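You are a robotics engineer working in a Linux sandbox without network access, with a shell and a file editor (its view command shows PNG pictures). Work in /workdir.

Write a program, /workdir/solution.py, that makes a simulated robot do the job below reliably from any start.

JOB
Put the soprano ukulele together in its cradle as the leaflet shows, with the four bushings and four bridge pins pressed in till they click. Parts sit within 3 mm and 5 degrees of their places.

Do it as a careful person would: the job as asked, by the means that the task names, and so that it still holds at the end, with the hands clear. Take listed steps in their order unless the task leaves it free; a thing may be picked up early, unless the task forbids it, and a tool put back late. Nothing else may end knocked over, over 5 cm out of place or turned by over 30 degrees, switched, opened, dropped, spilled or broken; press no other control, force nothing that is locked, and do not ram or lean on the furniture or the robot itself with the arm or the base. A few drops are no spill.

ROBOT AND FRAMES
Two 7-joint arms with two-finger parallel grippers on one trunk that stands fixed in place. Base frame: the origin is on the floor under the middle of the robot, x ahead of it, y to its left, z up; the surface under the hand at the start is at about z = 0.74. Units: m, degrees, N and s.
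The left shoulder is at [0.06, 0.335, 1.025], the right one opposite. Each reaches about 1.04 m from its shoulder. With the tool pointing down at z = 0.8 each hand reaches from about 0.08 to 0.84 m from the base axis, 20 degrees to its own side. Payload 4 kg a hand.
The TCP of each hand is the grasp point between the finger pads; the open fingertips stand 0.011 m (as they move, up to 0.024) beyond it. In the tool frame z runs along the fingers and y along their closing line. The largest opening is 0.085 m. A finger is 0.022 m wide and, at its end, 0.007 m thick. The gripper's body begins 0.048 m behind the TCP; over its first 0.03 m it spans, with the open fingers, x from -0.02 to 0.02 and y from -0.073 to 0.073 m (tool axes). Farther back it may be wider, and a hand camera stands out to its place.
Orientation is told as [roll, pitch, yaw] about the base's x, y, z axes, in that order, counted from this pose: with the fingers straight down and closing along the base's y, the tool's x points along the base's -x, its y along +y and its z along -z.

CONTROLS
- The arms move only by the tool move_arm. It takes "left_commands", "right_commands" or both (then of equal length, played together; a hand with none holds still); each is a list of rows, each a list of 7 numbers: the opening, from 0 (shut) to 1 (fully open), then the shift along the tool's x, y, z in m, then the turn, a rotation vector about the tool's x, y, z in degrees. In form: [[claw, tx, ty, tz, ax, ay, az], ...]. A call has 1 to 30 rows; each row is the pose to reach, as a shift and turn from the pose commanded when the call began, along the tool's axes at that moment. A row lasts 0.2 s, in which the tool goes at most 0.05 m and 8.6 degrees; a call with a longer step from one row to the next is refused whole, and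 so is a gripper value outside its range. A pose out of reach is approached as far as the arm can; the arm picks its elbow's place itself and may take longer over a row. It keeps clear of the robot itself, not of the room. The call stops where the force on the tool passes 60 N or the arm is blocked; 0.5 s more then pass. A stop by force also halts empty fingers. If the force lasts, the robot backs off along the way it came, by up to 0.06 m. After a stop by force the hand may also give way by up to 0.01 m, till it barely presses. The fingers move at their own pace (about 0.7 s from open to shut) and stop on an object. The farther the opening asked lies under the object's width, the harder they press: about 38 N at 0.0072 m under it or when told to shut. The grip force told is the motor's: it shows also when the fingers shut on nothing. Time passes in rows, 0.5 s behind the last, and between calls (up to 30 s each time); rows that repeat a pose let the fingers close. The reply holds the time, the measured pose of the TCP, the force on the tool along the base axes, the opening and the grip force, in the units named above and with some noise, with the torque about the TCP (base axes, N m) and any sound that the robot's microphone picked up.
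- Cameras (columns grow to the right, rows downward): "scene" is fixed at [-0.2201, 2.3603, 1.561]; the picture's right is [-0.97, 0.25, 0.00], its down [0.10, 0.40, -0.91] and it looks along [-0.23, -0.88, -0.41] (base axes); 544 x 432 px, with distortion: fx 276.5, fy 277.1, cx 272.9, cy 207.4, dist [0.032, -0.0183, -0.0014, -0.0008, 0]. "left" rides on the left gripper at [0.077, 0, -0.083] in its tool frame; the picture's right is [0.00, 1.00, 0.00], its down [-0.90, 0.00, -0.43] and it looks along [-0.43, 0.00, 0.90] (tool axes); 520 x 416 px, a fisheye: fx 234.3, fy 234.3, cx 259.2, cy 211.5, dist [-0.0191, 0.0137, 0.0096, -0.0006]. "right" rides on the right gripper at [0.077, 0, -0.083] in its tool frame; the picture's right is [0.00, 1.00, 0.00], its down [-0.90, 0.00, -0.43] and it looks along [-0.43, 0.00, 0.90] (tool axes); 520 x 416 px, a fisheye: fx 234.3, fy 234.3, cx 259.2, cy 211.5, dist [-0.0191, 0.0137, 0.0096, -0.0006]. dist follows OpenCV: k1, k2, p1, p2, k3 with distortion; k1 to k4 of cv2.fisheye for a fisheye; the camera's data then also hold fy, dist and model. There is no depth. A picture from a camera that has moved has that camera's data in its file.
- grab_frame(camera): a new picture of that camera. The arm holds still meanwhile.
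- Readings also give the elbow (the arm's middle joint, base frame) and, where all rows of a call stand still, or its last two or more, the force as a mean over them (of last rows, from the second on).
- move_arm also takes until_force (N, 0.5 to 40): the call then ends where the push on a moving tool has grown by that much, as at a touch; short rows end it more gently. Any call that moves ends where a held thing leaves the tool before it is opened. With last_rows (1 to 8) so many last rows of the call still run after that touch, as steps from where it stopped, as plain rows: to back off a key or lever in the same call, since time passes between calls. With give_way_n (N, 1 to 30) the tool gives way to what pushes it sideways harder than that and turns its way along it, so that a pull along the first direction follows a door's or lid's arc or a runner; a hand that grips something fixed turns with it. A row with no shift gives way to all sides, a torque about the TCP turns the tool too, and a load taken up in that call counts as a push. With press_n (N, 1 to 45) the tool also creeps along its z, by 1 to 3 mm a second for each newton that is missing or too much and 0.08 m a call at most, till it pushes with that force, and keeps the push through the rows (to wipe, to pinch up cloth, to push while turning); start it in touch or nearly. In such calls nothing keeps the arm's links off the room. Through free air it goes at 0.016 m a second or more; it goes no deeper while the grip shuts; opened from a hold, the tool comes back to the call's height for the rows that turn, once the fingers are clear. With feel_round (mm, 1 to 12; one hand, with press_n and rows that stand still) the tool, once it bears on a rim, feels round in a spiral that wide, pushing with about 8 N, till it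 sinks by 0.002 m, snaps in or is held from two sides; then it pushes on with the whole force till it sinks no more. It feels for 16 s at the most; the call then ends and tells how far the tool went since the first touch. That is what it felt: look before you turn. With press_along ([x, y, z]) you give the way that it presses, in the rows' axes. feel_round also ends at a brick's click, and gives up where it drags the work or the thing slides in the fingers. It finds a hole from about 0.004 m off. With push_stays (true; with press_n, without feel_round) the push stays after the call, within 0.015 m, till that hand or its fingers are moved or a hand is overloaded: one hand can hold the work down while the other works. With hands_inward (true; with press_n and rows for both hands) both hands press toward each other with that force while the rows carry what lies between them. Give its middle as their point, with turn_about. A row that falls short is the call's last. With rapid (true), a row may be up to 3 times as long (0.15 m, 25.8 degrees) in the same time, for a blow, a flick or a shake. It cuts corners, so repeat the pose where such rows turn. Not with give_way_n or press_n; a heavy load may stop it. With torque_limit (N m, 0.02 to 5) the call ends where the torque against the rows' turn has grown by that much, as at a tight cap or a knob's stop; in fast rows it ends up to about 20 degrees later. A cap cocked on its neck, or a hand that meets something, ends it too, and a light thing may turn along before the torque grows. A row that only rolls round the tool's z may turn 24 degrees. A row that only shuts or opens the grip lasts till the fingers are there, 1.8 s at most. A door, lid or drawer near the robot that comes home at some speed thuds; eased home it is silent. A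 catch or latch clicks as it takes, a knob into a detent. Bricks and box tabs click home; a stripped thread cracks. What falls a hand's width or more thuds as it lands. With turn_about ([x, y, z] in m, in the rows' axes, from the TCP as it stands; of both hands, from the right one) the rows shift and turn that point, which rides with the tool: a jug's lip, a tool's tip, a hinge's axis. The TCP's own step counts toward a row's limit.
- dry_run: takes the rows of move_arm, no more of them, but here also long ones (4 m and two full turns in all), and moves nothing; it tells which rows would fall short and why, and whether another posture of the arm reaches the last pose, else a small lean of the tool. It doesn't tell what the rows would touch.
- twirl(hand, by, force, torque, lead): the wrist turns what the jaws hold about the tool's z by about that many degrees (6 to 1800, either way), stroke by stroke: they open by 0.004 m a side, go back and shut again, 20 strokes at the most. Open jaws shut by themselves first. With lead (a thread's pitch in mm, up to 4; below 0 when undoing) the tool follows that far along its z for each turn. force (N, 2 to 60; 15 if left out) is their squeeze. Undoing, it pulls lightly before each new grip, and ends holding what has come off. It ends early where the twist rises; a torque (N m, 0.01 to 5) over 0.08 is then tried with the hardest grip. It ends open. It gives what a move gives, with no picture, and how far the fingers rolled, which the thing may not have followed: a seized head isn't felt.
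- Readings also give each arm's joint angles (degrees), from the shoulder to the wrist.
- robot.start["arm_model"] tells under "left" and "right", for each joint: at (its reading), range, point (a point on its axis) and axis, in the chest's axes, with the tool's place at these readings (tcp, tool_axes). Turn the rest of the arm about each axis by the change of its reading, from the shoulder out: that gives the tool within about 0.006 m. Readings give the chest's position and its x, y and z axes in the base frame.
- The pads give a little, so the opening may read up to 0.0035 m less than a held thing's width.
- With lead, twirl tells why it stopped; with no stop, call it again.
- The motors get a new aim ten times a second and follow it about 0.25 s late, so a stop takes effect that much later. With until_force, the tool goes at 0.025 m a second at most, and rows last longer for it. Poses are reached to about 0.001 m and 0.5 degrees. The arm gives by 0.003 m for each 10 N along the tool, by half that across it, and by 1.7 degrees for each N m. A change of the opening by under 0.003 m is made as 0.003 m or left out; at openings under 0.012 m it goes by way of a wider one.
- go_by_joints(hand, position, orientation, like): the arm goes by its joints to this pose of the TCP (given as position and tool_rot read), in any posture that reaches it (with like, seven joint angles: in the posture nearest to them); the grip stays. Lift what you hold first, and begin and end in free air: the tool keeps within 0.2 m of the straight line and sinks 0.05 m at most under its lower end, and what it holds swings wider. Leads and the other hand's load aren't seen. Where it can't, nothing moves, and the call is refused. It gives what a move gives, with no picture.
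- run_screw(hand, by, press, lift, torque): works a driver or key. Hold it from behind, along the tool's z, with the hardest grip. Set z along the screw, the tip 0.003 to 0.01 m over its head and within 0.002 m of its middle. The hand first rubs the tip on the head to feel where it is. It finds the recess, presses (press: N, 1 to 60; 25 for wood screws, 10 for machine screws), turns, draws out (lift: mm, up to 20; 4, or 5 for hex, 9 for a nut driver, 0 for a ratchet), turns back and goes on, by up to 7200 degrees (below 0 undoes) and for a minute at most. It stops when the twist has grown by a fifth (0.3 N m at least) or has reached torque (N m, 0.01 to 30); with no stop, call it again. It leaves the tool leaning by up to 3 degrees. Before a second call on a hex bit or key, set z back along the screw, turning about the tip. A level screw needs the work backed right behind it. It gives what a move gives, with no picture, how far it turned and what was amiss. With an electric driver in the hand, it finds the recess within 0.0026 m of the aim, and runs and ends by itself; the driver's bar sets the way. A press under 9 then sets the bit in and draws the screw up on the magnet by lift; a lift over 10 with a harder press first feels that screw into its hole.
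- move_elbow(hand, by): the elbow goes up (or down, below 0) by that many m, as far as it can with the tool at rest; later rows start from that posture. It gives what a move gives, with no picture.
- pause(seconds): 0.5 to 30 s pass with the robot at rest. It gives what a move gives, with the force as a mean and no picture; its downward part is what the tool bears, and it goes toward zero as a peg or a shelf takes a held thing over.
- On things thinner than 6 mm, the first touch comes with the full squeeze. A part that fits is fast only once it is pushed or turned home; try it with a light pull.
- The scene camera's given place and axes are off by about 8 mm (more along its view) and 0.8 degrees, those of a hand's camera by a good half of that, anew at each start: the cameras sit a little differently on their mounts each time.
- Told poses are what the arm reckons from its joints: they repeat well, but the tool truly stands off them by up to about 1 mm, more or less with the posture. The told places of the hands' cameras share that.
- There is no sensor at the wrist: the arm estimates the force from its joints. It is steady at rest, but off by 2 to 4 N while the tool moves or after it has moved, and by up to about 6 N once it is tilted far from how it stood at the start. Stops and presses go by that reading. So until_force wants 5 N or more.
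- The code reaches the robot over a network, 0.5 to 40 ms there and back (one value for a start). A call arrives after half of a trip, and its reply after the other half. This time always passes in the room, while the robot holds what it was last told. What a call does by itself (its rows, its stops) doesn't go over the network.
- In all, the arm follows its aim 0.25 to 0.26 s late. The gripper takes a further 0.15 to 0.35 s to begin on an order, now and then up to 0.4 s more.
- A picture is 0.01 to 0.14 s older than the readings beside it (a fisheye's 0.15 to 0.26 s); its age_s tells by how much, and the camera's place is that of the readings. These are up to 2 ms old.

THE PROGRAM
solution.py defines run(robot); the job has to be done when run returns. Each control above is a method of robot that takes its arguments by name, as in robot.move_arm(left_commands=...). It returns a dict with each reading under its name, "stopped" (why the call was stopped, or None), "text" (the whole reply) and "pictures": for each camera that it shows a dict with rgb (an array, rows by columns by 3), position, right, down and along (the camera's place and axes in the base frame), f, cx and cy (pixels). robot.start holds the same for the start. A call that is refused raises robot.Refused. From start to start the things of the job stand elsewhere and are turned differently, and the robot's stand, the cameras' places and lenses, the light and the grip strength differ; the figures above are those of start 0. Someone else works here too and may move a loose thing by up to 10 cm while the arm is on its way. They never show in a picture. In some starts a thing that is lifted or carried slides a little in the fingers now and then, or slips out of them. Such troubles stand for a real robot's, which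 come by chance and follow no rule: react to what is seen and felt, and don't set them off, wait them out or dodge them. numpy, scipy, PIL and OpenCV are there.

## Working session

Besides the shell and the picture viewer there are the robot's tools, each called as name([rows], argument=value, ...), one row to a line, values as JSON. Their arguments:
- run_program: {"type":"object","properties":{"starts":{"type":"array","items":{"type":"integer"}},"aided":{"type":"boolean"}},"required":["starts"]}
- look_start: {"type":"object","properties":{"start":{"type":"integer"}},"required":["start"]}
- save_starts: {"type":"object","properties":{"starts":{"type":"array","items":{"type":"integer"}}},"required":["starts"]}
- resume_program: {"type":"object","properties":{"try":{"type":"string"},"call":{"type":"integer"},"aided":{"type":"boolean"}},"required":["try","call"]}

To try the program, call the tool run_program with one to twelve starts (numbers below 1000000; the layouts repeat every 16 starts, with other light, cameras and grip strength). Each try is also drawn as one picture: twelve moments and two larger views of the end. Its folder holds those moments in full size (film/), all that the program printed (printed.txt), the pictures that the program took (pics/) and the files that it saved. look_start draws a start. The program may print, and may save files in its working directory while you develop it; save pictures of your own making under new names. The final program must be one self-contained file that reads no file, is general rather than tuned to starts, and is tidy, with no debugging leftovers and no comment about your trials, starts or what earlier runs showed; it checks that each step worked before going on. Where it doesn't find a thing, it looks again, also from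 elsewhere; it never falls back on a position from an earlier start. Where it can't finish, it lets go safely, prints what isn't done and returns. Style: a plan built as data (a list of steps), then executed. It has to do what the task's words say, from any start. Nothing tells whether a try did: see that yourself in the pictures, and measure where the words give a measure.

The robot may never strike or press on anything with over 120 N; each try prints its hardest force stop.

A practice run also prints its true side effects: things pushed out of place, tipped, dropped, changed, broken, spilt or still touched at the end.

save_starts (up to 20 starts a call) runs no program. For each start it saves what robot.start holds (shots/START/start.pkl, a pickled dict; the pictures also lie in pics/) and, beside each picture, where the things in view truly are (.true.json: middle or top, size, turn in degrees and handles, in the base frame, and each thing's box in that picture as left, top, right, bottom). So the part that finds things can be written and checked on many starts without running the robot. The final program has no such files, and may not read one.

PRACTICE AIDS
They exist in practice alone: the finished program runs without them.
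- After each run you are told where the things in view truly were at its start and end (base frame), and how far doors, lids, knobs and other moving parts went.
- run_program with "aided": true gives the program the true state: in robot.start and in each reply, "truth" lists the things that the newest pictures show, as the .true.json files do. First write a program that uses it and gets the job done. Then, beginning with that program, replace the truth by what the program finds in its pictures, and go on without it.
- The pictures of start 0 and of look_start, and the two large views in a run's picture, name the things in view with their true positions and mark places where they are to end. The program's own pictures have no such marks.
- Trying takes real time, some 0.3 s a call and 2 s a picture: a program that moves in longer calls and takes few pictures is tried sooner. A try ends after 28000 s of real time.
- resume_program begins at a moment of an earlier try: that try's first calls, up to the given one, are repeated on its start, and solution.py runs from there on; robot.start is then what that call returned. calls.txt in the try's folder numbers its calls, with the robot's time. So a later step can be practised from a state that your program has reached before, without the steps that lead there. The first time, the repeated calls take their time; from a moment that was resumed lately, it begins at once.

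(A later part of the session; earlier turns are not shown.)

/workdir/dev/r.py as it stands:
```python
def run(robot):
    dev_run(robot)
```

```bash
cd /workdir && wc -l src/* dev/* && cat dev/go.sh dev/build.sh && cat src/10_geometry* src/20_vision* src/30_shapes*
```

```text
    84 src/10_geometry.py
   294 src/20_vision.py
   124 src/30_shapes.py
   144 src/33_kit.py
   166 src/35_search.py
   210 src/40_hand.py
   133 src/50_bench.py
   436 src/60_work.py
    31 src/90_run.py
    42 dev/base0.py
    55 dev/base1.py
     5 dev/build.sh
     0 dev/cal3.pkl
     0 dev/cal3b.pkl
     5 dev/crop.py
     4 dev/d3.py
    87 dev/devtools.py
    11 dev/e1.py
    24 dev/e10.py
    46 dev/e11.py
    46 dev/e12.py
    14 dev/e13.py
    14 dev/e14.py
    31 dev/e2.py
    71 dev/e3.py
    42 dev/e4.py
     7 dev/e5.py
    30 dev/e6.py
    15 dev/e7.py
    48 dev/e8.py
    61 dev/e9.py
     4 dev/ed.py
    90 dev/edge.py
   120 dev/geo3.pkl
     7 dev/go.sh
    85 dev/harness.py
    25 dev/kin.py
    89 dev/m_all.py
    21 dev/m_body.py
    11 dev/mont.py
    13 dev/pinmap.py
    19 dev/pins.pkl
    12 dev/pins.py
    11 dev/pinview.py
     2 dev/r.py
     8 dev/show.py
    45 dev/sift_cal.py
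    15 dev/t.py
     6 dev/t2.py
    13 dev/t_dbg.py
    12 dev/t_lean.py
     8 dev/t_ortho.py
    11 dev/t_roll.py
    18 dev/t_search.py
    10 dev/t_tint.py
     8 dev/track.py
    47 dev/vis.py
  2990 total
#!/bin/bash
# usage: go.sh [run first [last [DEV]]]
cd /workdir
if [ -z "$1" ]; then printf 'def run(robot):\n    dev_run(robot)\n' > dev/r.py
else printf 'def run(robot):\n    DEV.update(%s)\n    dev_run(robot, "%s", %d, %d)\n' "${4:-dict()}" "$(basename runs/$1*)" $2 ${3:-99} > dev/r.py
python3 -c "import pickle,glob;print(glob.glob('runs/$1*')[0][5:], 'call', pickle.load(open(glob.glob('runs/$1*/state_%02d.pkl'%$2)[0],'rb'))['call'])"; fi
dev/build.sh 90 dev/harness.py dev/r.py
#!/bin/bash
# usage: build.sh upto extra...
cd /workdir; up=$1; shift
files=$(ls src/[0-9]*.py | awk -v u=$up '{n=substr($0,5,2); if (n<=u) print}')
cat $files "$@" > solution.py; python3 -m py_compile solution.py && wc -l solution.py
import copy
import re
from collections import namedtuple
from dataclasses import dataclass, field
from functools import cached_property, reduce
from itertools import combinations

import cv2
import numpy as np
from scipy import ndimage, optimize
from scipy.spatial.transform import Rotation


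# ---------------------------------------------------------------- geometry

X, Y, Z = np.eye(3)


def pose(position=(0, 0, 0), rotation=np.eye(3)):
    T = np.eye(4)
    T[:3, :3], T[:3, 3] = rotation, position
    return T


def shift(x=0.0, y=0.0, z=0.0):
    return pose((x, y, z))


def turn(axis, degrees):
    """A turn about a unit axis through the origin."""
    a = np.radians(degrees)
    K = np.array([[0, -axis[2], axis[1]], [axis[2], 0, -axis[0]], [-axis[1], axis[0], 0]])
    return pose(rotation=np.eye(3) + np.sin(a) * K + (1 - np.cos(a)) * K @ K)


def nudge(six):
    """The pose given by a shift and a rotation vector in degrees."""
    return pose(six[:3], Rotation.from_rotvec(six[3:6], degrees=True).as_matrix())


def as_six(T):
    return np.r_[T[:3, 3], Rotation.from_matrix(T[:3, :3]).as_rotvec(degrees=True)]


def inv(T):
    return pose(-T[:3, :3].T @ T[:3, 3], T[:3, :3].T)


def apply(T, points):
    return np.asarray(points, float) @ T[:3, :3].T + T[:3, 3]


def norm(vectors):
    return np.sqrt(np.einsum("...i,...i", vectors, vectors))


def unit(vectors):
    return vectors / (norm(vectors)[..., None] + 1e-12)


def angle_between(a, b):
    return np.degrees(np.arccos(np.clip(unit(a) @ unit(b), -1, 1)))


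def heading(vector):
    return np.degrees(np.arctan2(vector[1], vector[0]))


def gap_between(A, B):
    """How far apart two poses are: (millimetres, degrees)."""
    six = as_six(inv(A) @ B)
    return norm(six[:3]), norm(six[3:])


def roll_of(T):
    """The share of a turn that is about its own z, from -180 to 180 degrees."""
    return np.degrees(np.arctan2(T[1, 0] - T[0, 1], T[0, 0] + T[1, 1]))


def at_height(T, z):
    return shift(z=z - T[2, 3]) @ T


DOWN = turn(Y, 180)     # the tool pointing down, its camera on the robot's side


# ---------------------------------------------------------------- pictures and edge fitting

# Mixes of red, green and blue in which one material stands out from its surroundings.
GREY = (0.33, 0.34, 0.33)
RED = (1.0, 0.0, 0.0)
GREEN = (0.0, 1.0, 0.0)
BONE = (0.0, 0.0, 1.0)
WOOD = (0.85, -1.0, 0.0)
ROSEWOOD = (1.7, -2.2, 0.0)
BRASS = (-0.15, 1.0, -1.0)

# Kinds of edge: the mix rises or falls outward, or is a thin bright or dark line.
RISE, FALL, BRIGHT_LINE, DARK_LINE = 1, -1, 2, -2

Edges = namedtuple("Edges", "points along outward mix kind")


@dataclass(eq=False)
class Solid:
    """A convex solid, and the kind of edge that it makes against its background, if it makes any."""
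    corners: np.ndarray
    mix: tuple = None
    kind: int = FALL


def fingertip(gap):
    """How far the fingertips stand beyond the TCP at an opening."""
    return np.sqrt(57.5 ** 2 - (gap / 2 - 5.5) ** 2) - 33.15


def hand_blocks(gap):
    """Boxes, in the tool's frame, round the parts of the hand that its camera sees: (low, high)."""
    tip, half = fingertip(gap), gap / 2
    blocks = [((-22, -78, -200), (22, 78, -54))]
    for near, inner, outer, back in ((10, half + 0.3, half + 9, 0), (9, half + 8, half + 15, 5),
                                     (14, half, 78, 44), (20, min(half, 28), 78, 56)):
        blocks += [((-12, inner, -200), (near, outer, tip - back)), ((-12, -outer, -200), (near, -inner, tip - back))]
    return np.array(blocks)


class View:
    """A picture from a hand's fisheye camera, with the place it was taken from."""

    def __init__(self, picture, hand):
        self.hand, self.gap = hand, hand.gap
        self.rgb = np.asarray(picture["rgb"], np.float32)
        axes = np.array([picture["right"], picture["down"], picture["along"]], float).T
        self.told = pose(np.array(picture["position"]) * 1000, Rotation.from_matrix(axes).as_matrix())
        self.focal = np.array([picture["f"], picture.get("fy", picture["f"])])
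        self.centre = np.array([picture["cx"], picture["cy"]])
        self.bend = np.r_[np.array(picture["dist"])[3::-1], 1]
        self.mixes = {}
        self.hidden = np.zeros(self.rgb.shape[:2], np.uint8)

    @property
    def tool(self):
        return self.told @ inv(self.hand.told_mount)

    @property
    def camera(self):
        return self.tool @ self.hand.mount

    def lens(self, points):
        """Pixels of points given in the camera's frame."""
        radius = norm(points[..., :2]) + 1e-9
        angle = np.arctan2(radius, points[..., 2])
        bent = angle * np.polyval(self.bend, angle ** 2)
        return points[..., :2] * (bent / radius)[..., None] * self.focal + self.centre

    def pixels(self, points):
        return self.lens(apply(inv(self.camera), points))

    def rays(self, px):
        """The directions, in the room, in which some pixels look."""
        flat = (np.asarray(px, float) - self.centre) / self.focal
        angle = bent = norm(flat)[..., None]
        for _ in range(6):
            angle = bent / np.polyval(self.bend, angle ** 2)
        return np.concatenate([unit(flat) * np.sin(angle), np.cos(angle)], -1) @ self.camera[:3, :3].T

    def sees(self, points, rim=6):
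        """Which points, in the camera's frame, lie in the picture and not behind the hand."""
        px = self.lens(points)
        height, width = self.rgb.shape[:2]
        seen = (points[..., 2] > 0) & (norm(px - self.centre) < width / 2 - rim)
        seen &= (px[..., 1] > rim) & (px[..., 1] < height - rim)
        slopes = 1 / np.float32(np.moveaxis(points @ self.hand.mount[:3, :3].T + 1e-9, -1, 0))
        for block in np.float32(hand_blocks(self.gap) - self.hand.mount[:3, 3]):
            spans = [(low * slope, high * slope) for low, high, slope in zip(*block, slopes)]
            enter = reduce(np.maximum, (np.minimum(*span) for span in spans))
            leave = reduce(np.minimum, (np.maximum(*span) for span in spans))
            seen &= (enter > leave) | (enter > 1)
        cells = np.clip(np.rint(px), 0, (width - 1, height - 1)).astype(int)
        return seen & (self.hidden[cells[..., 1], cells[..., 0]] == 0)

    def behind(self, solids):
        """The same picture, less what some convex solids hide; each is given by its corners."""
        view = copy.copy(self)
        view.hidden = self.hidden.copy()
        for corners in solids:
            ring = silhouette(corners, perspective(corners, self.camera[:3, 3]))
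            border = np.linspace(ring, np.roll(ring, -1, 0), 8, axis=1).reshape(-1, 3)
            outline = [np.int32(self.pixels(border) * 16)]
            cv2.fillPoly(view.hidden, outline, 1, shift=4)
            cv2.polylines(view.hidden, outline, True, 1, 2, shift=4)
        return view

    def sample(self, mix, px):
        if mix not in self.mixes:
            mixed = (self.rgb * self.hand.balance) @ np.array(mix)
            self.mixes[mix] = cv2.GaussianBlur(mixed, (0, 0), 0.6)
        return ndimage.map_coordinates(self.mixes[mix], [px[..., 1], px[..., 0]], order=1, mode="nearest")

    def colours(self, points):
        """The colours at a grid of points of the room, and which of them are in sight."""
        local = apply(inv(self.camera), points)
        px = self.lens(local).astype(np.float32)
        colours = cv2.remap(self.rgb, px[..., 0], px[..., 1], cv2.INTER_LINEAR)
        return colours * self.hand.balance, self.sees(local)


@dataclass
class Shape:
    """What a thing looks like: convex solids give its outline, marks lie on its upper side."""
    solids: list = field(default_factory=list)
    marks: list = field(default_factory=list)
    spacing: float = 2.0

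    @cached_property
    def corners(self):
        return np.vstack([solid.corners for solid in self.solids] or [mark.points for mark in self.marks])

    @cached_property
    def middle(self):
        return (self.corners.min(0) + self.corners.max(0)) / 2

    @cached_property
    def bulk(self):
        """A grid of points that fills the boxes round its solids."""
        grids = [np.meshgrid(*(np.linspace(low, high, int((high - low) / 6) + 2)
                               for low, high in zip(solid.corners.min(0), solid.corners.max(0))))
                 for solid in self.solids]
        return np.vstack([np.stack(grid, -1).reshape(-1, 3) for grid in grids])

    def solids_at(self, place):
        return [apply(place, solid.corners) for solid in self.solids]

    def edges(self, eye):
        """The edges that show from a point given in the shape's frame."""
        return (self.marks if eye[2] > 0 else []) + self.outline(eye)

    def outline(self, eye):
        if not any(solid.mix for solid in self.solids):
            return []
        flat = perspective(self.corners, eye)
        rings = [silhouette(solid.corners, flat) for solid in self.solids]
        outlines, found = [flat(ring) for ring in rings], []
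        for solid, ring in zip(self.solids, rings):
            if solid.mix is None:
                continue
            sides = np.roll(ring, -1, 0) - ring
            ends = np.cumsum(norm(sides))
            spots = np.arange(self.spacing / 2, ends[-1], self.spacing)
            side = np.searchsorted(ends, spots)
            along = unit(sides[side])
            points = ring[side] + sides[side] - along * (ends[side] - spots)[:, None]
            outward = unit(np.cross(along, points - eye))
            outward *= np.sign(((points - solid.corners.mean(0)) * outward).sum(1))[:, None]
            free = angle_sine(along, points - eye) > 0.35
            beside = flat(points + 0.6 * outward)
            for other, outline in zip(rings, outlines):
                if other is not ring and (outline.max(0) > beside.min(0)).all() and (outline.min(0) < beside.max(0)).all():
                    free &= ~inside_convex(outline, beside)
            found.append(Edges(points[free], along[free], outward[free], solid.mix, solid.kind))
        return merged(found)


def perspective(corners, eye):
    """A function that flattens points as an eye sees them when it looks toward some corners."""
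    ahead = unit(unit(corners - eye).mean(0))
    across = np.linalg.svd(ahead[None])[2][1:]
    return lambda points: (points - eye) @ across.T / np.maximum((points - eye) @ ahead, 1)[:, None]


def silhouette(corners, flat):
    return corners[cv2.convexHull(np.float32(flat(corners) * 1000), returnPoints=False)[:, 0]]


def merged(marks):
    """The same edges, those of one mix and kind joined."""
    kinds = dict.fromkeys((m.mix, m.kind) for m in marks)
    return [Edges(*(np.vstack([m[k] for m in marks if (m.mix, m.kind) == key]) for k in range(3)), *key)
            for key in kinds]


def angle_sine(a, b):
    return norm(np.cross(unit(a), unit(b)))


def hull(points):
    """The outline of some points, seen from above."""
    return cv2.convexHull(np.float32(points[:, :2]).copy())[:, 0].astype(float)


def inside_convex(ring, points):
    sides, to = np.roll(ring, -1, 0) - ring, points[..., None, :] - ring
    turns = sides[:, 0] * to[..., 1] - sides[:, 1] * to[..., 0]
    return (turns > 0).all(-1) | (turns < 0).all(-1)


def match_edges(view, shape, place, reach):
    """Pairs the visible edge points of a shape with the picture's edges within reach (pixels).

    place is the shape's pose in the camera's frame. Returns the points, the pixels found for
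    them, the directions searched and weights, which are zero where there is no edge.
    """
    found = [(np.zeros((0, 3)), np.zeros((0, 2)), np.zeros((0, 2)), np.zeros(0))]
    steps = np.arange(-reach - 2, reach + 2.01, 0.5)
    for edges in shape.edges(inv(place)[:3, 3]):
        seen = view.sees(apply(place, edges.points + 0.8 * edges.outward))
        if not seen.any():
            continue
        points = edges.points[seen]
        px, further, outside = (view.lens(apply(place, points + 0.1 * d))
                                for d in (0, edges.along[seen], edges.outward[seen]))
        tangent = unit(further - px)
        normal = tangent[:, ::-1] * (-1, 1)
        normal *= np.sign((normal * (outside - px)).sum(1))[:, None]
        line = px[:, None] + steps[:, None] * normal[:, None]
        profile = np.mean([view.sample(edges.mix, line + k * tangent[:, None]) for k in (-1, 0, 1)], 0)
        if abs(edges.kind) == 1:
            answer = (profile[:, 5:-1] - profile[:, 1:-5]) * edges.kind / 2
        else:
            answer = (2 * profile[:, 3:-3] - profile[:, 6:] - profile[:, :-6]) * edges.kind / 4
        before, middle, after = answer[:, :-2], answer[:, 1:-1], answer[:, 2:]
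        merit = np.where((middle >= before) & (middle > after), middle, 0)
        merit = merit * np.exp(-0.5 * (steps[4:-4] / (0.8 * reach)) ** 2)
        best = np.arange(len(points)), merit.argmax(1)
        a, b, c = before[best], middle[best], after[best]
        offset = steps[4:-4][best[1]] + 0.25 * np.clip((a - c) / np.minimum(a - 2 * b + c, -1e-6), -2, 2)
        weight = np.where(merit[best] > 1.2, np.minimum(b / 6, 1), 0)
        found.append((points, px + offset[:, None] * normal, normal, weight))
    return [np.concatenate(column) for column in zip(*found)]


def refine(sights, spread, reaches):
    """Finds the parameters, near zero, that lay shapes onto the edges in their pictures.

    sights are (view, shape, place), place giving the shape's pose in the camera's frame for some
    parameters; spread says how far each parameter is expected from zero. Returns the parameters
    and, for each sight, how many edge points were in view and how many of them fit.
    """
    spread = np.maximum(np.array(spread, float), 1e-4)
    x, loose = np.zeros(len(spread)), np.flatnonzero(spread > 1e-3)

    def misfits(x):
        return [((view.lens(apply(place(x), points)) - px) * normal).sum(1)
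                for (view, _, place), (points, px, normal, _) in zip(sights, matches)]

    for reach in reaches:
        matches = [match_edges(view, shape, place(x), reach) for view, shape, place in sights]
        strength = np.concatenate([m[3] for m in matches])
        misfit = np.concatenate(misfits(x))
        slopes = np.zeros((len(misfit), len(x)))
        for k in loose:
            slopes[:, k] = (np.concatenate(misfits(x + 0.01 * np.eye(len(x))[k])) - misfit) / 0.01
        step = np.zeros(len(x))
        for width in (0.8, 0.5, 0.3, 0.25, 0.25):
            weight = 3 * strength / (1 + ((misfit + slopes @ step) / (width * reach)) ** 2) ** 2
            step = -np.linalg.solve(slopes.T @ (weight[:, None] * slopes) + np.diag(spread ** -2),
                                    slopes.T @ (weight * misfit) + x / spread ** 2)
        x = x + step
    return x, [(len(r), float((m[3] * (abs(r) < 0.8)).sum())) for r, m in zip(misfits(x), matches)]


Fit = namedtuple("Fit", "pose score scores")
NEAR, WIDE = (3, 2, 2), (8, 6, 4, 3, 2, 2)


def fit(views, shape, guess, spread, reaches=WIDE, axes=None):
    """The pose of a shape near a guess, and the share of its edges that the pictures confirm.

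    spread holds the doubt in the guess: shifts along some axes, then turns about them. Unless
    given, these are the room's axes through the shape's middle.
    """
    if axes is None:
        axes = pose(apply(guess, shape.middle))
    local = inv(axes) @ guess
    sights = [(view, shape, lambda x, eye=inv(view.camera) @ axes: eye @ nudge(x) @ local) for view in views]
    x, counts = refine(sights, spread, reaches)
    seen, fitting = np.array(counts).T
    return Fit(axes @ nudge(x) @ local, fitting.sum() / max(seen.sum(), 16), fitting / np.maximum(seen, 16))


# ---------------------------------------------------------------- the kit's shapes
# Every part has its own frame: x across the strings, y toward the tail, z up, origin on its top.

def line(a, b, count, mix, kind, trim=1.5):
    """Edge points from a to b in a level plane; outward is to the right of the way."""
    a, b = np.array(a, float), np.array(b, float)
    along = unit(b - a)
    points = np.linspace(a + trim * along, b - trim * along, count)
    return Edges(points, np.tile(along, (count, 1)), np.tile(np.cross(along, Z), (count, 1)), mix, kind)


def circle(x, y, radius, count, mix, kind, z=0.0):
    a = np.arange(count) * 2 * np.pi / count
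    outward = np.c_[np.cos(a), np.sin(a), 0 * a]
    return Edges(radius * outward + (x, y, z), np.cross(Z, outward), outward, mix, kind)


def rectangle(x, y0, y1, mix, kind, count):
    return [line((-x, y0, 0), (x, y0, 0), count, mix, kind), line((x, y1, 0), (-x, y1, 0), count, mix, kind),
            line((x, y0, 0), (x, y1, 0), 3, mix, kind, 0.9), line((-x, y1, 0), (-x, y0, 0), 3, mix, kind, 0.9)]


def mirrored(points):
    points = np.array(points, float)
    return np.vstack([points, points * (-1, 1, 1)])


def prism(half_outline, top, bottom):
    return mirrored([(x, y, z) for x, y in half_outline for z in (top, bottom)])


def rounded(sections):
    """A solid with a flat top through half ellipses, each given as (y, half width, depth)."""
    return mirrored([(width * np.cos(a), y, -depth * np.sin(a))
                     for y, width, depth in sections for a in np.radians(range(0, 91, 15))])


def lathed(profile, x=0.0, y=0.0):
    a = np.arange(24) * np.pi / 12
    return np.vstack([np.c_[x + r * np.cos(a), y + r * np.sin(a), z + 0 * a] for r, z in profile])


def finger_shape(gap):
    """The outline of the open fingertips, in the tool's frame turned over."""
    marks, tip = [], fingertip(gap)
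    for side in (-1, 1):
        inner, outer = side * gap / 2, side * (gap / 2 + 8.3)
        for a, b, outward, count in (((-8, inner, tip), (5, inner, tip), Z, 8),
                                     ((-11, inner, tip - 3), (-11, inner, tip - 19), -side * Y, 8),
                                     ((8.3, inner + 2 * side, tip), (8.3, outer - 2 * side, tip), Z, 3)):
            points = np.linspace(a, b, count)
            marks.append(Edges(apply(DOWN, points), apply(DOWN, np.tile(unit(points[1] - points[0]), (count, 1))),
                               apply(DOWN, np.tile(outward, (count, 1))), RED, RISE))
    return Shape(marks=merged(marks))


STRINGS = (-19.5, -6.5, 6.5, 19.5)
POSTS = [(x, y) for y in (-207.75, -242.8) for x in (16.15, -16.15)]

BODY_OUTLINE = [(0, -72.4), (20, -71.5), (40, -66), (53, -56), (59, -44), (61, -30), (58.6, -15), (53.6, 0),
                (50, 20), (52, 30), (59.6, 45), (69.4, 60), (77.4, 75), (83.4, 90), (84.5, 105), (82, 120),
                (74.6, 135), (65, 145), (52, 153), (34, 158), (0, 161)]
ROSETTE = [circle(0, 0, 21.75, 40, GREY, RISE), circle(0, 0, 24.9, 50, GREY, DARK_LINE),
           circle(0, 0, 32.5, 60, GREY, DARK_LINE)]
MORTISE = [line((10.85, -58.85, 0), (-10.85, -58.85, 0), 10, GREY, RISE, 2),
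           line((7.2, -72, 0), (10.85, -58.85, 0), 6, GREY, RISE, 2),
           line((-10.85, -58.85, 0), (-7.2, -72, 0), 6, GREY, RISE, 2)]
BODY_HOLES = [circle(x, 112, 2.03, 12, GREY, RISE) for x in STRINGS]
BODY = Shape(marks=merged(ROSETTE + MORTISE + BODY_HOLES))

NECK_SOLIDS = [
    Solid(rounded([(0, 21.05, 17), (-171.8, 17.3, 13.5)]), WOOD),
    Solid(mirrored([(6.4, 0, 0), (10.6, 13.95, 0), (3.7, 0, -39), (7.6, 12.5, -39)]), WOOD),
    Solid(rounded([(0, 21.05, 39), (-10, 20.8, 39), (-38, 20.2, 17)])),
    Solid(prism([(17.3, -171), (17.3, -184)], 0, -14)),
    Solid(prism([(17.3, -183), (25.75, -194.5), (28.6, -262.5), (13, -268.35), (0, -270.6)], -3.15, -13), WOOD),
]
NECK_KEYS = [Solid(prism([(47.5, y - 8), (47.5, y + 8)], -16, -24)) for _, y in POSTS[::2]]
NECK_DOWELS = [Solid(lathed([(1.8, 0), (1.8, 4.6), (1.1, 5.6)], 0, y)) for y in (-26.0, -92.8)]
NECK_POSTS = [Solid(lathed([(2.45, -3), (2.45, 11.6)], x, y)) for x, y in POSTS]
NECK = Shape(NECK_SOLIDS + NECK_KEYS + NECK_DOWELS + NECK_POSTS, spacing=3.0)
HEAD = Shape(NECK_SOLIDS[3:] + NECK_KEYS + NECK_POSTS,
             merged([circle(x, y, 2.45, 20, WOOD, RISE, 11.6) for x, y in POSTS]), 2.5)

FRETS = [345 * (1 - 2 ** (-k / 12)) for k in range(1, 16)]
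FRETBOARD = Shape([Solid(prism([(17.25, 0), (21.9, 211)], 0, -5), ROSEWOOD)],
                  merged([line((-14, y, 0.5), (14, y, 0.5), 6, GREY, BRIGHT_LINE) for y in FRETS]
                         + [circle(0, y, 2.1, 12, GREY, RISE) for y in (78.85, 145.6)]), 4.0)

BRIDGE = Shape([Solid(prism([(35.9, -12.85), (35.9, 12.85)], 0, -8), GREEN, RISE)],
               merged([circle(x, 5, 2.2, 10, RED, RISE) for x in STRINGS]
                      + [circle(x, 0, 2.0, 10, RED, RISE) for x in (-31, 31)]
                      + rectangle(27.5, -8.8, -5.1, RED, RISE, 14)))


def bone_block(length, width, height):
    """A white block, of which the top is much brighter than the sides."""
    return Shape([Solid(prism([(length / 2, -width / 2), (length / 2, width / 2)], 0, -height))],
                 merged(rectangle(length / 2, -width / 2, width / 2, BONE, FALL, int(length / 2))))


def held_bone_block(length, width, height):
    """The same between the fingers, where its ends show against what it is held over."""
    x, y = length / 2, width / 2
    return Shape(bone_block(length, width, height).solids,
                 merged([line((x, -y, -height), (x, y, -height), 9, BONE, FALL, 0.9),
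                         line((-x, y, 0), (-x, -y, 0), 9, BONE, FALL, 0.9)]))


NUT_SIZE, SADDLE_SIZE = (34, 4.9, 11), (53.6, 2.9, 10)

BUSHING = Shape([Solid(lathed([(5.75, 0), (5.75, -6)]), BRASS), Solid(lathed([(6.65, -5.3), (6.65, -6.9)]), BRASS)],
                [circle(0, 0, 3.05, 14, BRASS, RISE)], 1.0)

# A pin's origin is the middle of its ball; it points down.
PIN_LENGTH = 21.2
PIN_BALL = lathed([(3.45 * np.cos(a), 3.7 * np.sin(a)) for a in np.radians(range(-75, 91, 15))])
PIN_HEAD = Shape([Solid(PIN_BALL, BONE), Solid(lathed([(2.9, -3.9), (2.9, -4.9)]), BONE)], spacing=0.8)
PIN = Shape(PIN_HEAD.solids + [Solid(lathed([(1.85, -3), (1.55, -18.2), (0.9, -PIN_LENGTH)]), BONE)], spacing=0.8)
# In the fingers' shade its ball is darker than the body's top, and its point paler than the bridge.
HELD_PIN = Shape([Solid(PIN_BALL, RED, RISE), Solid(lathed([(3.45, 0), (3.45, -5)])),
                  Solid(lathed([(2.0, -3), (1.7, -19.4), (1.4, -20.8), (0.7, -21.6)]), GREY)], spacing=0.5)
```

```bash
cd /workdir && cat src/33_kit* src/35_search*
```

```text
# ---------------------------------------------------------------- the parts and the workboard

# Mixes of the logarithms of red, green and blue in which a material stands out in any light.
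PALE, YELLOW, REDDISH = (0, 0, 1), (0, 0.7, -0.7), (2.2, -2.8, 0.15)

# Where a part is tried when it does not go in at once.
ROUND = ([(0, 0)] + [(1.1 * np.cos(a), 1.1 * np.sin(a)) for a in np.radians([0, 180, 60, 240, 120, 300])],) * 3
ACROSS = ([(0, y) for y in (0, 0.8, -0.8, 1.6, -1.6)],) * 2
SINGLY = [(0, 0)], [(0, 0)], [(0, 1.2)], [(0, -1.2)]


@dataclass(eq=False)
class Kind:
    """A kind of part: how it looks, how it may lie and how it is held."""
    name: str
    side: str               # the hand that fits it
    count: int
    shape: Shape
    tint: tuple
    grip: tuple             # x, y, z of the fingertips' middle and the yaw of the tool
    width: float            # between the fingers
    holders: tuple = ()     # where the workboard's holders take it, in the body's frame
    tip: float = 0.0        # how far it is tipped about its x when it is taken
    lyings: tuple = (0,)    # how far it may be tipped about its x when it lies about
    period: int = 360       # the turn about its z that leaves it the same, 0 if any does
    least: float = 0.5      # the share of its edges that pictures have to confirm
    in_hand: Shape = None   # how it looks between the fingers, if that is different
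    glints: tuple = ()      # pale details that could be taken for small parts
    tries: tuple = ROUND    # rounds of offsets at which it is tried in its place; each round begins with pictures

    @property
    def long(self):
        return np.ptp(self.shape.corners[:, 1]) > 100

    def lying(self, tip):
        """Its pose when it lies tipped on a floor, with its middle over the origin."""
        corners = apply(turn(X, tip), self.shape.corners)
        middle = (corners.min(0) + corners.max(0)) / 2
        return shift(-middle[0], -middle[1], -corners[:, 2].min()) @ turn(X, tip)


BODIES = Kind("body", None, 1, BODY, None, None, None)
NECKS = Kind("neck", "right", 1, NECK, REDDISH, (0, -95, -14, -90), 38.0, [(144.8, -108.1, -15.1)], lyings=(0, 4),
             least=0.6, glints=[solid.corners for solid in NECK_KEYS + NECK_DOWELS + NECK_POSTS])
FRETBOARDS = Kind("fretboard", "left", 1, FRETBOARD, REDDISH, (0, 110, -4.3, 90), 40.0, [(152, -45.7, -40)],
                  least=0.55, glints=[prism([(21, y - 1), (21, y + 1)], 1, 0) for y in FRETS])
NUTS = Kind("nut", "right", 1, bone_block(*NUT_SIZE), PALE, (0, 0, -4.5, 180), 5.2, [(142, -425.6, -36.3)], period=180,
            in_hand=held_bone_block(*NUT_SIZE), tries=ACROSS)
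BUSHINGS = Kind("bushing", "right", 4, BUSHING, YELLOW, (0, 0, -4.5, 180), 12.3,
                [(-53, -390.6, -40.1), (-23, -435.6, -40.1), (7, -390.6, -40.1), (37, -435.6, -40.1)], period=0)
BRIDGES = Kind("bridge", "left", 1, BRIDGE, REDDISH, (0, 0, -6.5, 180), 26.0, [(137, 239.4, -39.1)], least=0.35)
SADDLES = Kind("saddle", "left", 1, bone_block(*SADDLE_SIZE), PALE, (0, 0, -4, 180), 3.2, [(-23, 199.4, -37.3)],
               period=180, in_hand=held_bone_block(*SADDLE_SIZE), tries=ACROSS)
PINS = Kind("pin", "left", 4, PIN, PALE, (0, -7, -3.6, 90), 7.0, tip=83, lyings=(83,), period=0, least=0.55,
            in_hand=HELD_PIN, tries=SINGLY)
KINDS = [NECKS, FRETBOARDS, BRIDGES, NUTS, SADDLES, BUSHINGS, PINS]


@dataclass(eq=False)
class Part:
    """One part, and where it was last seen."""
    kind: Kind
    pose: np.ndarray
    fitted: bool = False

    @property
    def middle(self):
        return apply(self.pose, self.kind.shape.middle)

    def overlaps(self, other):
        """Whether both would be one and the same part."""
        return other.kind is self.kind and norm(other.middle - self.middle) < 0.8 * self.kind.width


def box(x0, x1, y0, y1):
    return np.array([(x0, y0), (x1, y0), (x1, y1), (x0, y1)], float)


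def disc(radius, x=0.0, y=0.0):
    return lathed([(radius, 0)], x, y)[:, :2]


def both_sides(half_outline):
    return np.vstack([half_outline, np.array(half_outline)[::-1] * (-1, 1)])


# Outlines and heights, in the body's frame, of the workboard and what is fixed to it.
BOARD, TABLE = -55.2, -68.2
FIXTURES = [
    (box(-98.5, 202, -471, 288), BOARD),
    (both_sides(BODY_OUTLINE), 0),
    *[(disc(5.5, side * x, y), -35) for side in (-1, 1) for x, y in ((91.5, 107), (46, 162), (60.5, 10), (64, -46))],
    (box(-7, 7, -317, -276), -13.5),
    (box(138, 152, -350, -308), -28),
    *[(box(x - 4, x + 4, -106, -94), -47) for x in (131.5, 158.5)],
    *[(box(124, 180, y - 4, y + 4), -45) for y in (-13, 127)],
    (box(134, 150, -434, -417), -47),
    *[(disc(4, x, y), -47) for x, y, _ in BUSHINGS.holders],
    *[(box(x - 4, x + 4, 222, 257), -47) for x in (117, 157)],
    (box(-35, -11, 191, 208), -47),
    (box(-81.7, 54.3, 239, 259), -46.5),
]


class Relief:
    """A map of how high the workboard, its fixtures and some parts stand."""

    CELL, CORNER, SIZE = 0.5, np.array([-320, -640]), np.array([1280, 2360])

    def __init__(self, board, parts):
        self.board, self.parts = board, parts
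        outlines = list(FIXTURES)
        for part in parts:
            outlines += [(hull(corners), corners[:, 2].max())
                         for corners in part.kind.shape.solids_at(inv(board) @ part.pose)]
        self.heights = np.full(self.SIZE[::-1], TABLE, np.float32)
        for outline, top in sorted(outlines, key=lambda item: item[1]):
            cv2.fillPoly(self.heights, [np.int32((outline - self.CORNER) / self.CELL * 16)], float(top), shift=4)

    def under(self, points):
        """The height in the room of what lies under some points."""
        cells = np.rint((apply(inv(self.board), points)[..., :2] - self.CORNER) / self.CELL)
        cells = np.clip(cells, 0, self.SIZE - 1).astype(int)
        return self.heights[cells[..., 1], cells[..., 0]] + self.board[2, 3]

    def gap(self, points):
        """By how much the lowest of some points clears what is under it."""
        return (points[..., 2] - self.under(points)).min(-1)

    def leaves_room(self, tool, opening):
        """Whether a hand would stand clear of everything, the leaflet behind the workboard included."""
        points = apply(tool, hand_underside(opening))
        x, _, z = apply(inv(self.board), points).T
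        return self.gap(points) > -2 and (x < 226 + 0.4 * (z - TABLE)).all()

    def in_sight(self, eye, point):
        return self.gap(point + np.arange(8, 120)[:, None] * unit(eye - point)) > 0

    def on_bench(self, points):
        """Whether points lie clear of the leaflet and of the things beyond the workboard's ends."""
        x, y, _ = np.moveaxis(apply(inv(self.board), points), -1, 0)
        return (-280 < x) & (x < 245) & (-570 < y) & (y < 460)


# ---------------------------------------------------------------- searching in pictures

class Plot:
    """A level rectangle of the room, divided into square cells, on which pictures are laid out."""

    def __init__(self, frame, x_range, y_range, cell):
        self.frame, self.cell, self.corner = frame, cell, np.array([x_range[0], y_range[0]], float)
        x, y = np.meshgrid(np.arange(*x_range, cell), np.arange(*y_range, cell))
        self.points = apply(frame, np.dstack([x, y, 0 * x]))

    def place(self, column, row, yaw=0.0):
        return self.frame @ shift(*(self.corner + np.array([column, row]) * self.cell)) @ turn(Z, yaw)

    def stencil(self, polygons, yaw, rim):
        """Some polygons turned about their origin, and a band of a width round them."""
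        size = int((max(norm(np.array(p)).max() for p in polygons) + rim) / self.cell) + 2
        inner = np.zeros((2 * size + 1,) * 2, np.uint8)
        for polygon in polygons:
            corners = np.array(polygon) @ turn(Z, yaw)[:2, :2].T / self.cell + size
            cv2.fillPoly(inner, [np.int32(corners * 16)], 1, shift=4)
        distance = cv2.distanceTransform(1 - inner, cv2.DIST_L2, 3) * self.cell
        return np.float32(inner), np.float32((distance > 0) & (distance <= rim))

    def best(self, scores, yaws, count, apart):
        """The best places in a stack of score maps, one map for each yaw: (score, pose)."""
        top, found = np.max(scores, 0), []
        for _ in range(count):
            row, column = np.unravel_index(top.argmax(), top.shape)
            yaw = yaws[np.argmax([s[row, column] for s in scores])]
            found.append((float(top[row, column]), self.place(column, row, yaw)))
            cv2.circle(top, (int(column), int(row)), int(apart / self.cell), -9, -1)
        return found


def mean_under(stencil, values, seen):
    """The mean of the seen values under a stencil, wherever it is put; unseen parts count for little."""
    total, area = (cv2.filter2D(np.float32(a), -1, stencil, borderType=cv2.BORDER_CONSTANT)
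                   for a in (values * seen, seen))
    return total / np.maximum(area, 0.6 * stencil.sum())


def spot_body(view, height, near=None):
    """The likeliest place of the pale top with its dark sound hole: (score, pose)."""
    if near is None:
        plot, yaws = Plot(shift(z=height), (200, 1000), (-550, 550), 3.0), np.arange(-180, 180, 6)
    else:
        plot, yaws = Plot(near, (-130, 130), (-120, 200), 1.0), np.arange(-6, 7, 1.5)
    colours, seen = view.colours(plot.points)
    light = np.log(colours[..., 0] + colours[..., 1] + 8)
    light -= np.median(light[seen])
    hole, ring = plot.stencil([disc(19)], 0, 32)
    darkness = mean_under(ring, light, seen) - mean_under(hole, light, seen)
    scores = []
    for yaw in yaws:
        top, round_it = plot.stencil([both_sides(BODY_OUTLINE)], yaw, 15)
        paleness = mean_under(top, light, seen) - mean_under(round_it, light, seen)
        scores.append(np.minimum(paleness + 0.3 * darkness, 2 * darkness))
    return plot.best(scores, yaws, 1, 50)[0]


Patch = namedtuple("Patch", "score pose view lying")


def spot(view, kind, lying, relief, floor, reach, count):
    """Scores and poses of patches that have a part's colour and outline, near a point of a floor."""
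    corners = apply(lying, kind.shape.corners)
    breadth, length = np.sort(np.ptp(corners[:, :2], axis=0))
    cell = float(np.clip(length / 60, 1.2, 4))
    plot = Plot(pose(floor + 0.7 * corners[:, 2].max() * Z), (-reach, reach), (-reach, reach), cell)
    colours, seen = view.colours(plot.points)
    seen &= relief.on_bench(plot.points)
    tint = cv2.GaussianBlur(np.float32(np.log(colours + 6) @ kind.tint), (0, 0), 0.7)
    tint[~seen] = 9
    window = np.ones((int((breadth + 12) / cell) | 1,) * 2, np.uint8)
    contrast = np.minimum((tint - cv2.morphologyEx(tint, cv2.MORPH_OPEN, window)) / 0.4, 1) * seen
    outlines = [hull(apply(lying, solid.corners)) for solid in kind.shape.solids if solid not in NECK_KEYS]
    yaws = np.arange(0, 360, np.degrees(6 * cell / length))
    if kind.period == 180 or length < breadth + 1:
        yaws = yaws[yaws < (kind.period or 1)]
    scores = []
    for yaw in yaws:
        inner, rim = plot.stencil(outlines, yaw, 3 + cell)
        scores.append(cv2.filter2D(contrast, -1, inner / inner.sum() - rim / rim.sum(), borderType=cv2.BORDER_CONSTANT))
    return [found for found in plot.best(scores, yaws, count, 0.4 * length + 4) if found[0] > 0.2]


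def shows(patch, part):
    """Whether a patch lies on the picture of a part."""
    outline = hull(patch.view.pixels(apply(part.pose, part.kind.shape.corners)))
    return cv2.pointPolygonTest(np.float32(outline), patch.view.pixels(patch.pose[:3, 3]).tolist(), True) > -3


def settlings(patch, kind, relief):
    """The poses in which a part would rest on something and be seen as a patch."""
    eye, top = patch.view.camera[:3, 3], 0.7 * apply(patch.lying, kind.shape.corners)[:, 2].max()
    sight = patch.pose[:3, 3] - eye
    flips = (0, 180) if kind.period == 360 or kind is PINS else (0,)
    found = []
    for floor in np.unique(relief.under(Plot(pose(patch.pose[:3, 3]), (-90, 90), (-90, 90), 2.5).points).round()):
        place = pose(eye + sight * (floor + top - eye[2]) / sight[2] - top * Z, patch.pose[:3, :3])
        borne = abs(relief.under(apply(place @ patch.lying, kind.shape.corners)) - floor) < 1.5
        if borne.mean() > 0.25:
            found += [place @ turn(Z, flip) @ patch.lying for flip in flips]
    return found


def witnesses(views, point, relief):
    """The pictures that have a point in sight, the nearest first."""
    able = [v for v in views if v.sees(apply(inv(v.camera), point)) and relief.in_sight(v.camera[:3, 3], point)]
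    return sorted(able, key=lambda view: norm(view.camera[:3, 3] - point))


def confirm(views, kind, guess):
    return fit(views, kind.shape, guess, [3, 3, 1.5, 0.3, 0.3, 5], (7, 5, 3, 2, 2))


def in_holders(views, kind, relief):
    """The parts of a kind, not known yet, that some pictures show in the workboard's holders."""
    found = []
    for holder in kind.holders:
        guess = relief.board @ shift(*holder)
        able = witnesses(views, apply(guess, kind.shape.middle * (1, 1, 0)), relief)
        if able and all(norm(part.pose[:3, 3] - guess[:3, 3]) > 8 for part in relief.parts):
            seen = confirm(able[:2], kind, guess)
            if seen.score > kind.least:
                found.append(Part(kind, seen.pose))
    return found


def lookalikes(kind, relief, decoys):
    """Solids round all that is known and could be taken for a part of a kind."""
    solids = [apply(relief.board, lathed([(34, 0)]))]
    for part in relief.parts + [decoy for decoy in decoys if decoy.kind is kind]:
        if part.kind.tint == kind.tint:
            solids += part.kind.shape.solids_at(part.pose)
        elif kind.tint != REDDISH:
            solids += [apply(part.pose, corners) for corners in part.kind.glints]
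    return solids


def lying_about(views, kind, wanted, relief, decoys=(), floor=None, reach=260):
    """Up to so many parts of a kind that some pictures show and that are not known yet, the surest first."""
    patches = []
    for view in views:
        centre = np.r_[view.camera[:2, 3], relief.board[2, 3] + BOARD] if floor is None else floor
        masked = view.behind(lookalikes(kind, relief, decoys))
        for tip in kind.lyings:
            patches += [Patch(score, place, view, kind.lying(tip))
                        for score, place in spot(masked, kind, kind.lying(tip), relief, centre, reach, wanted + 5)]
    patches.sort(key=lambda patch: -patch.score)
    found = []
    while patches and (len(found) < wanted or patches[0].score > found[wanted - 1][0]):
        first = patches[0]
        alike = [p for p in patches if p.view is first.view and norm(p.pose[:3, 3] - first.pose[:3, 3]) < 8]
        others = [view for view in views if view is not first.view]
        fits = [confirm([first.view] + witnesses(others, apply(guess, kind.shape.middle), relief)[:1], kind, guess)
                for patch in alike for guess in settlings(patch, kind, relief)]
        patches = [p for p in patches if not any(p is q for q in alike)]
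        best = max(fits, key=lambda f: f.score, default=None)
        part = best and Part(kind, best.pose)
        if part and best.score > kind.least and not any(part.overlaps(other) for other in relief.parts):
            patches = [p for p in patches if not shows(p, part)]
            found = sorted(found + [(first.score * best.score, part)], key=lambda item: -item[0])
    return [part for _, part in found[:wanted]]
```

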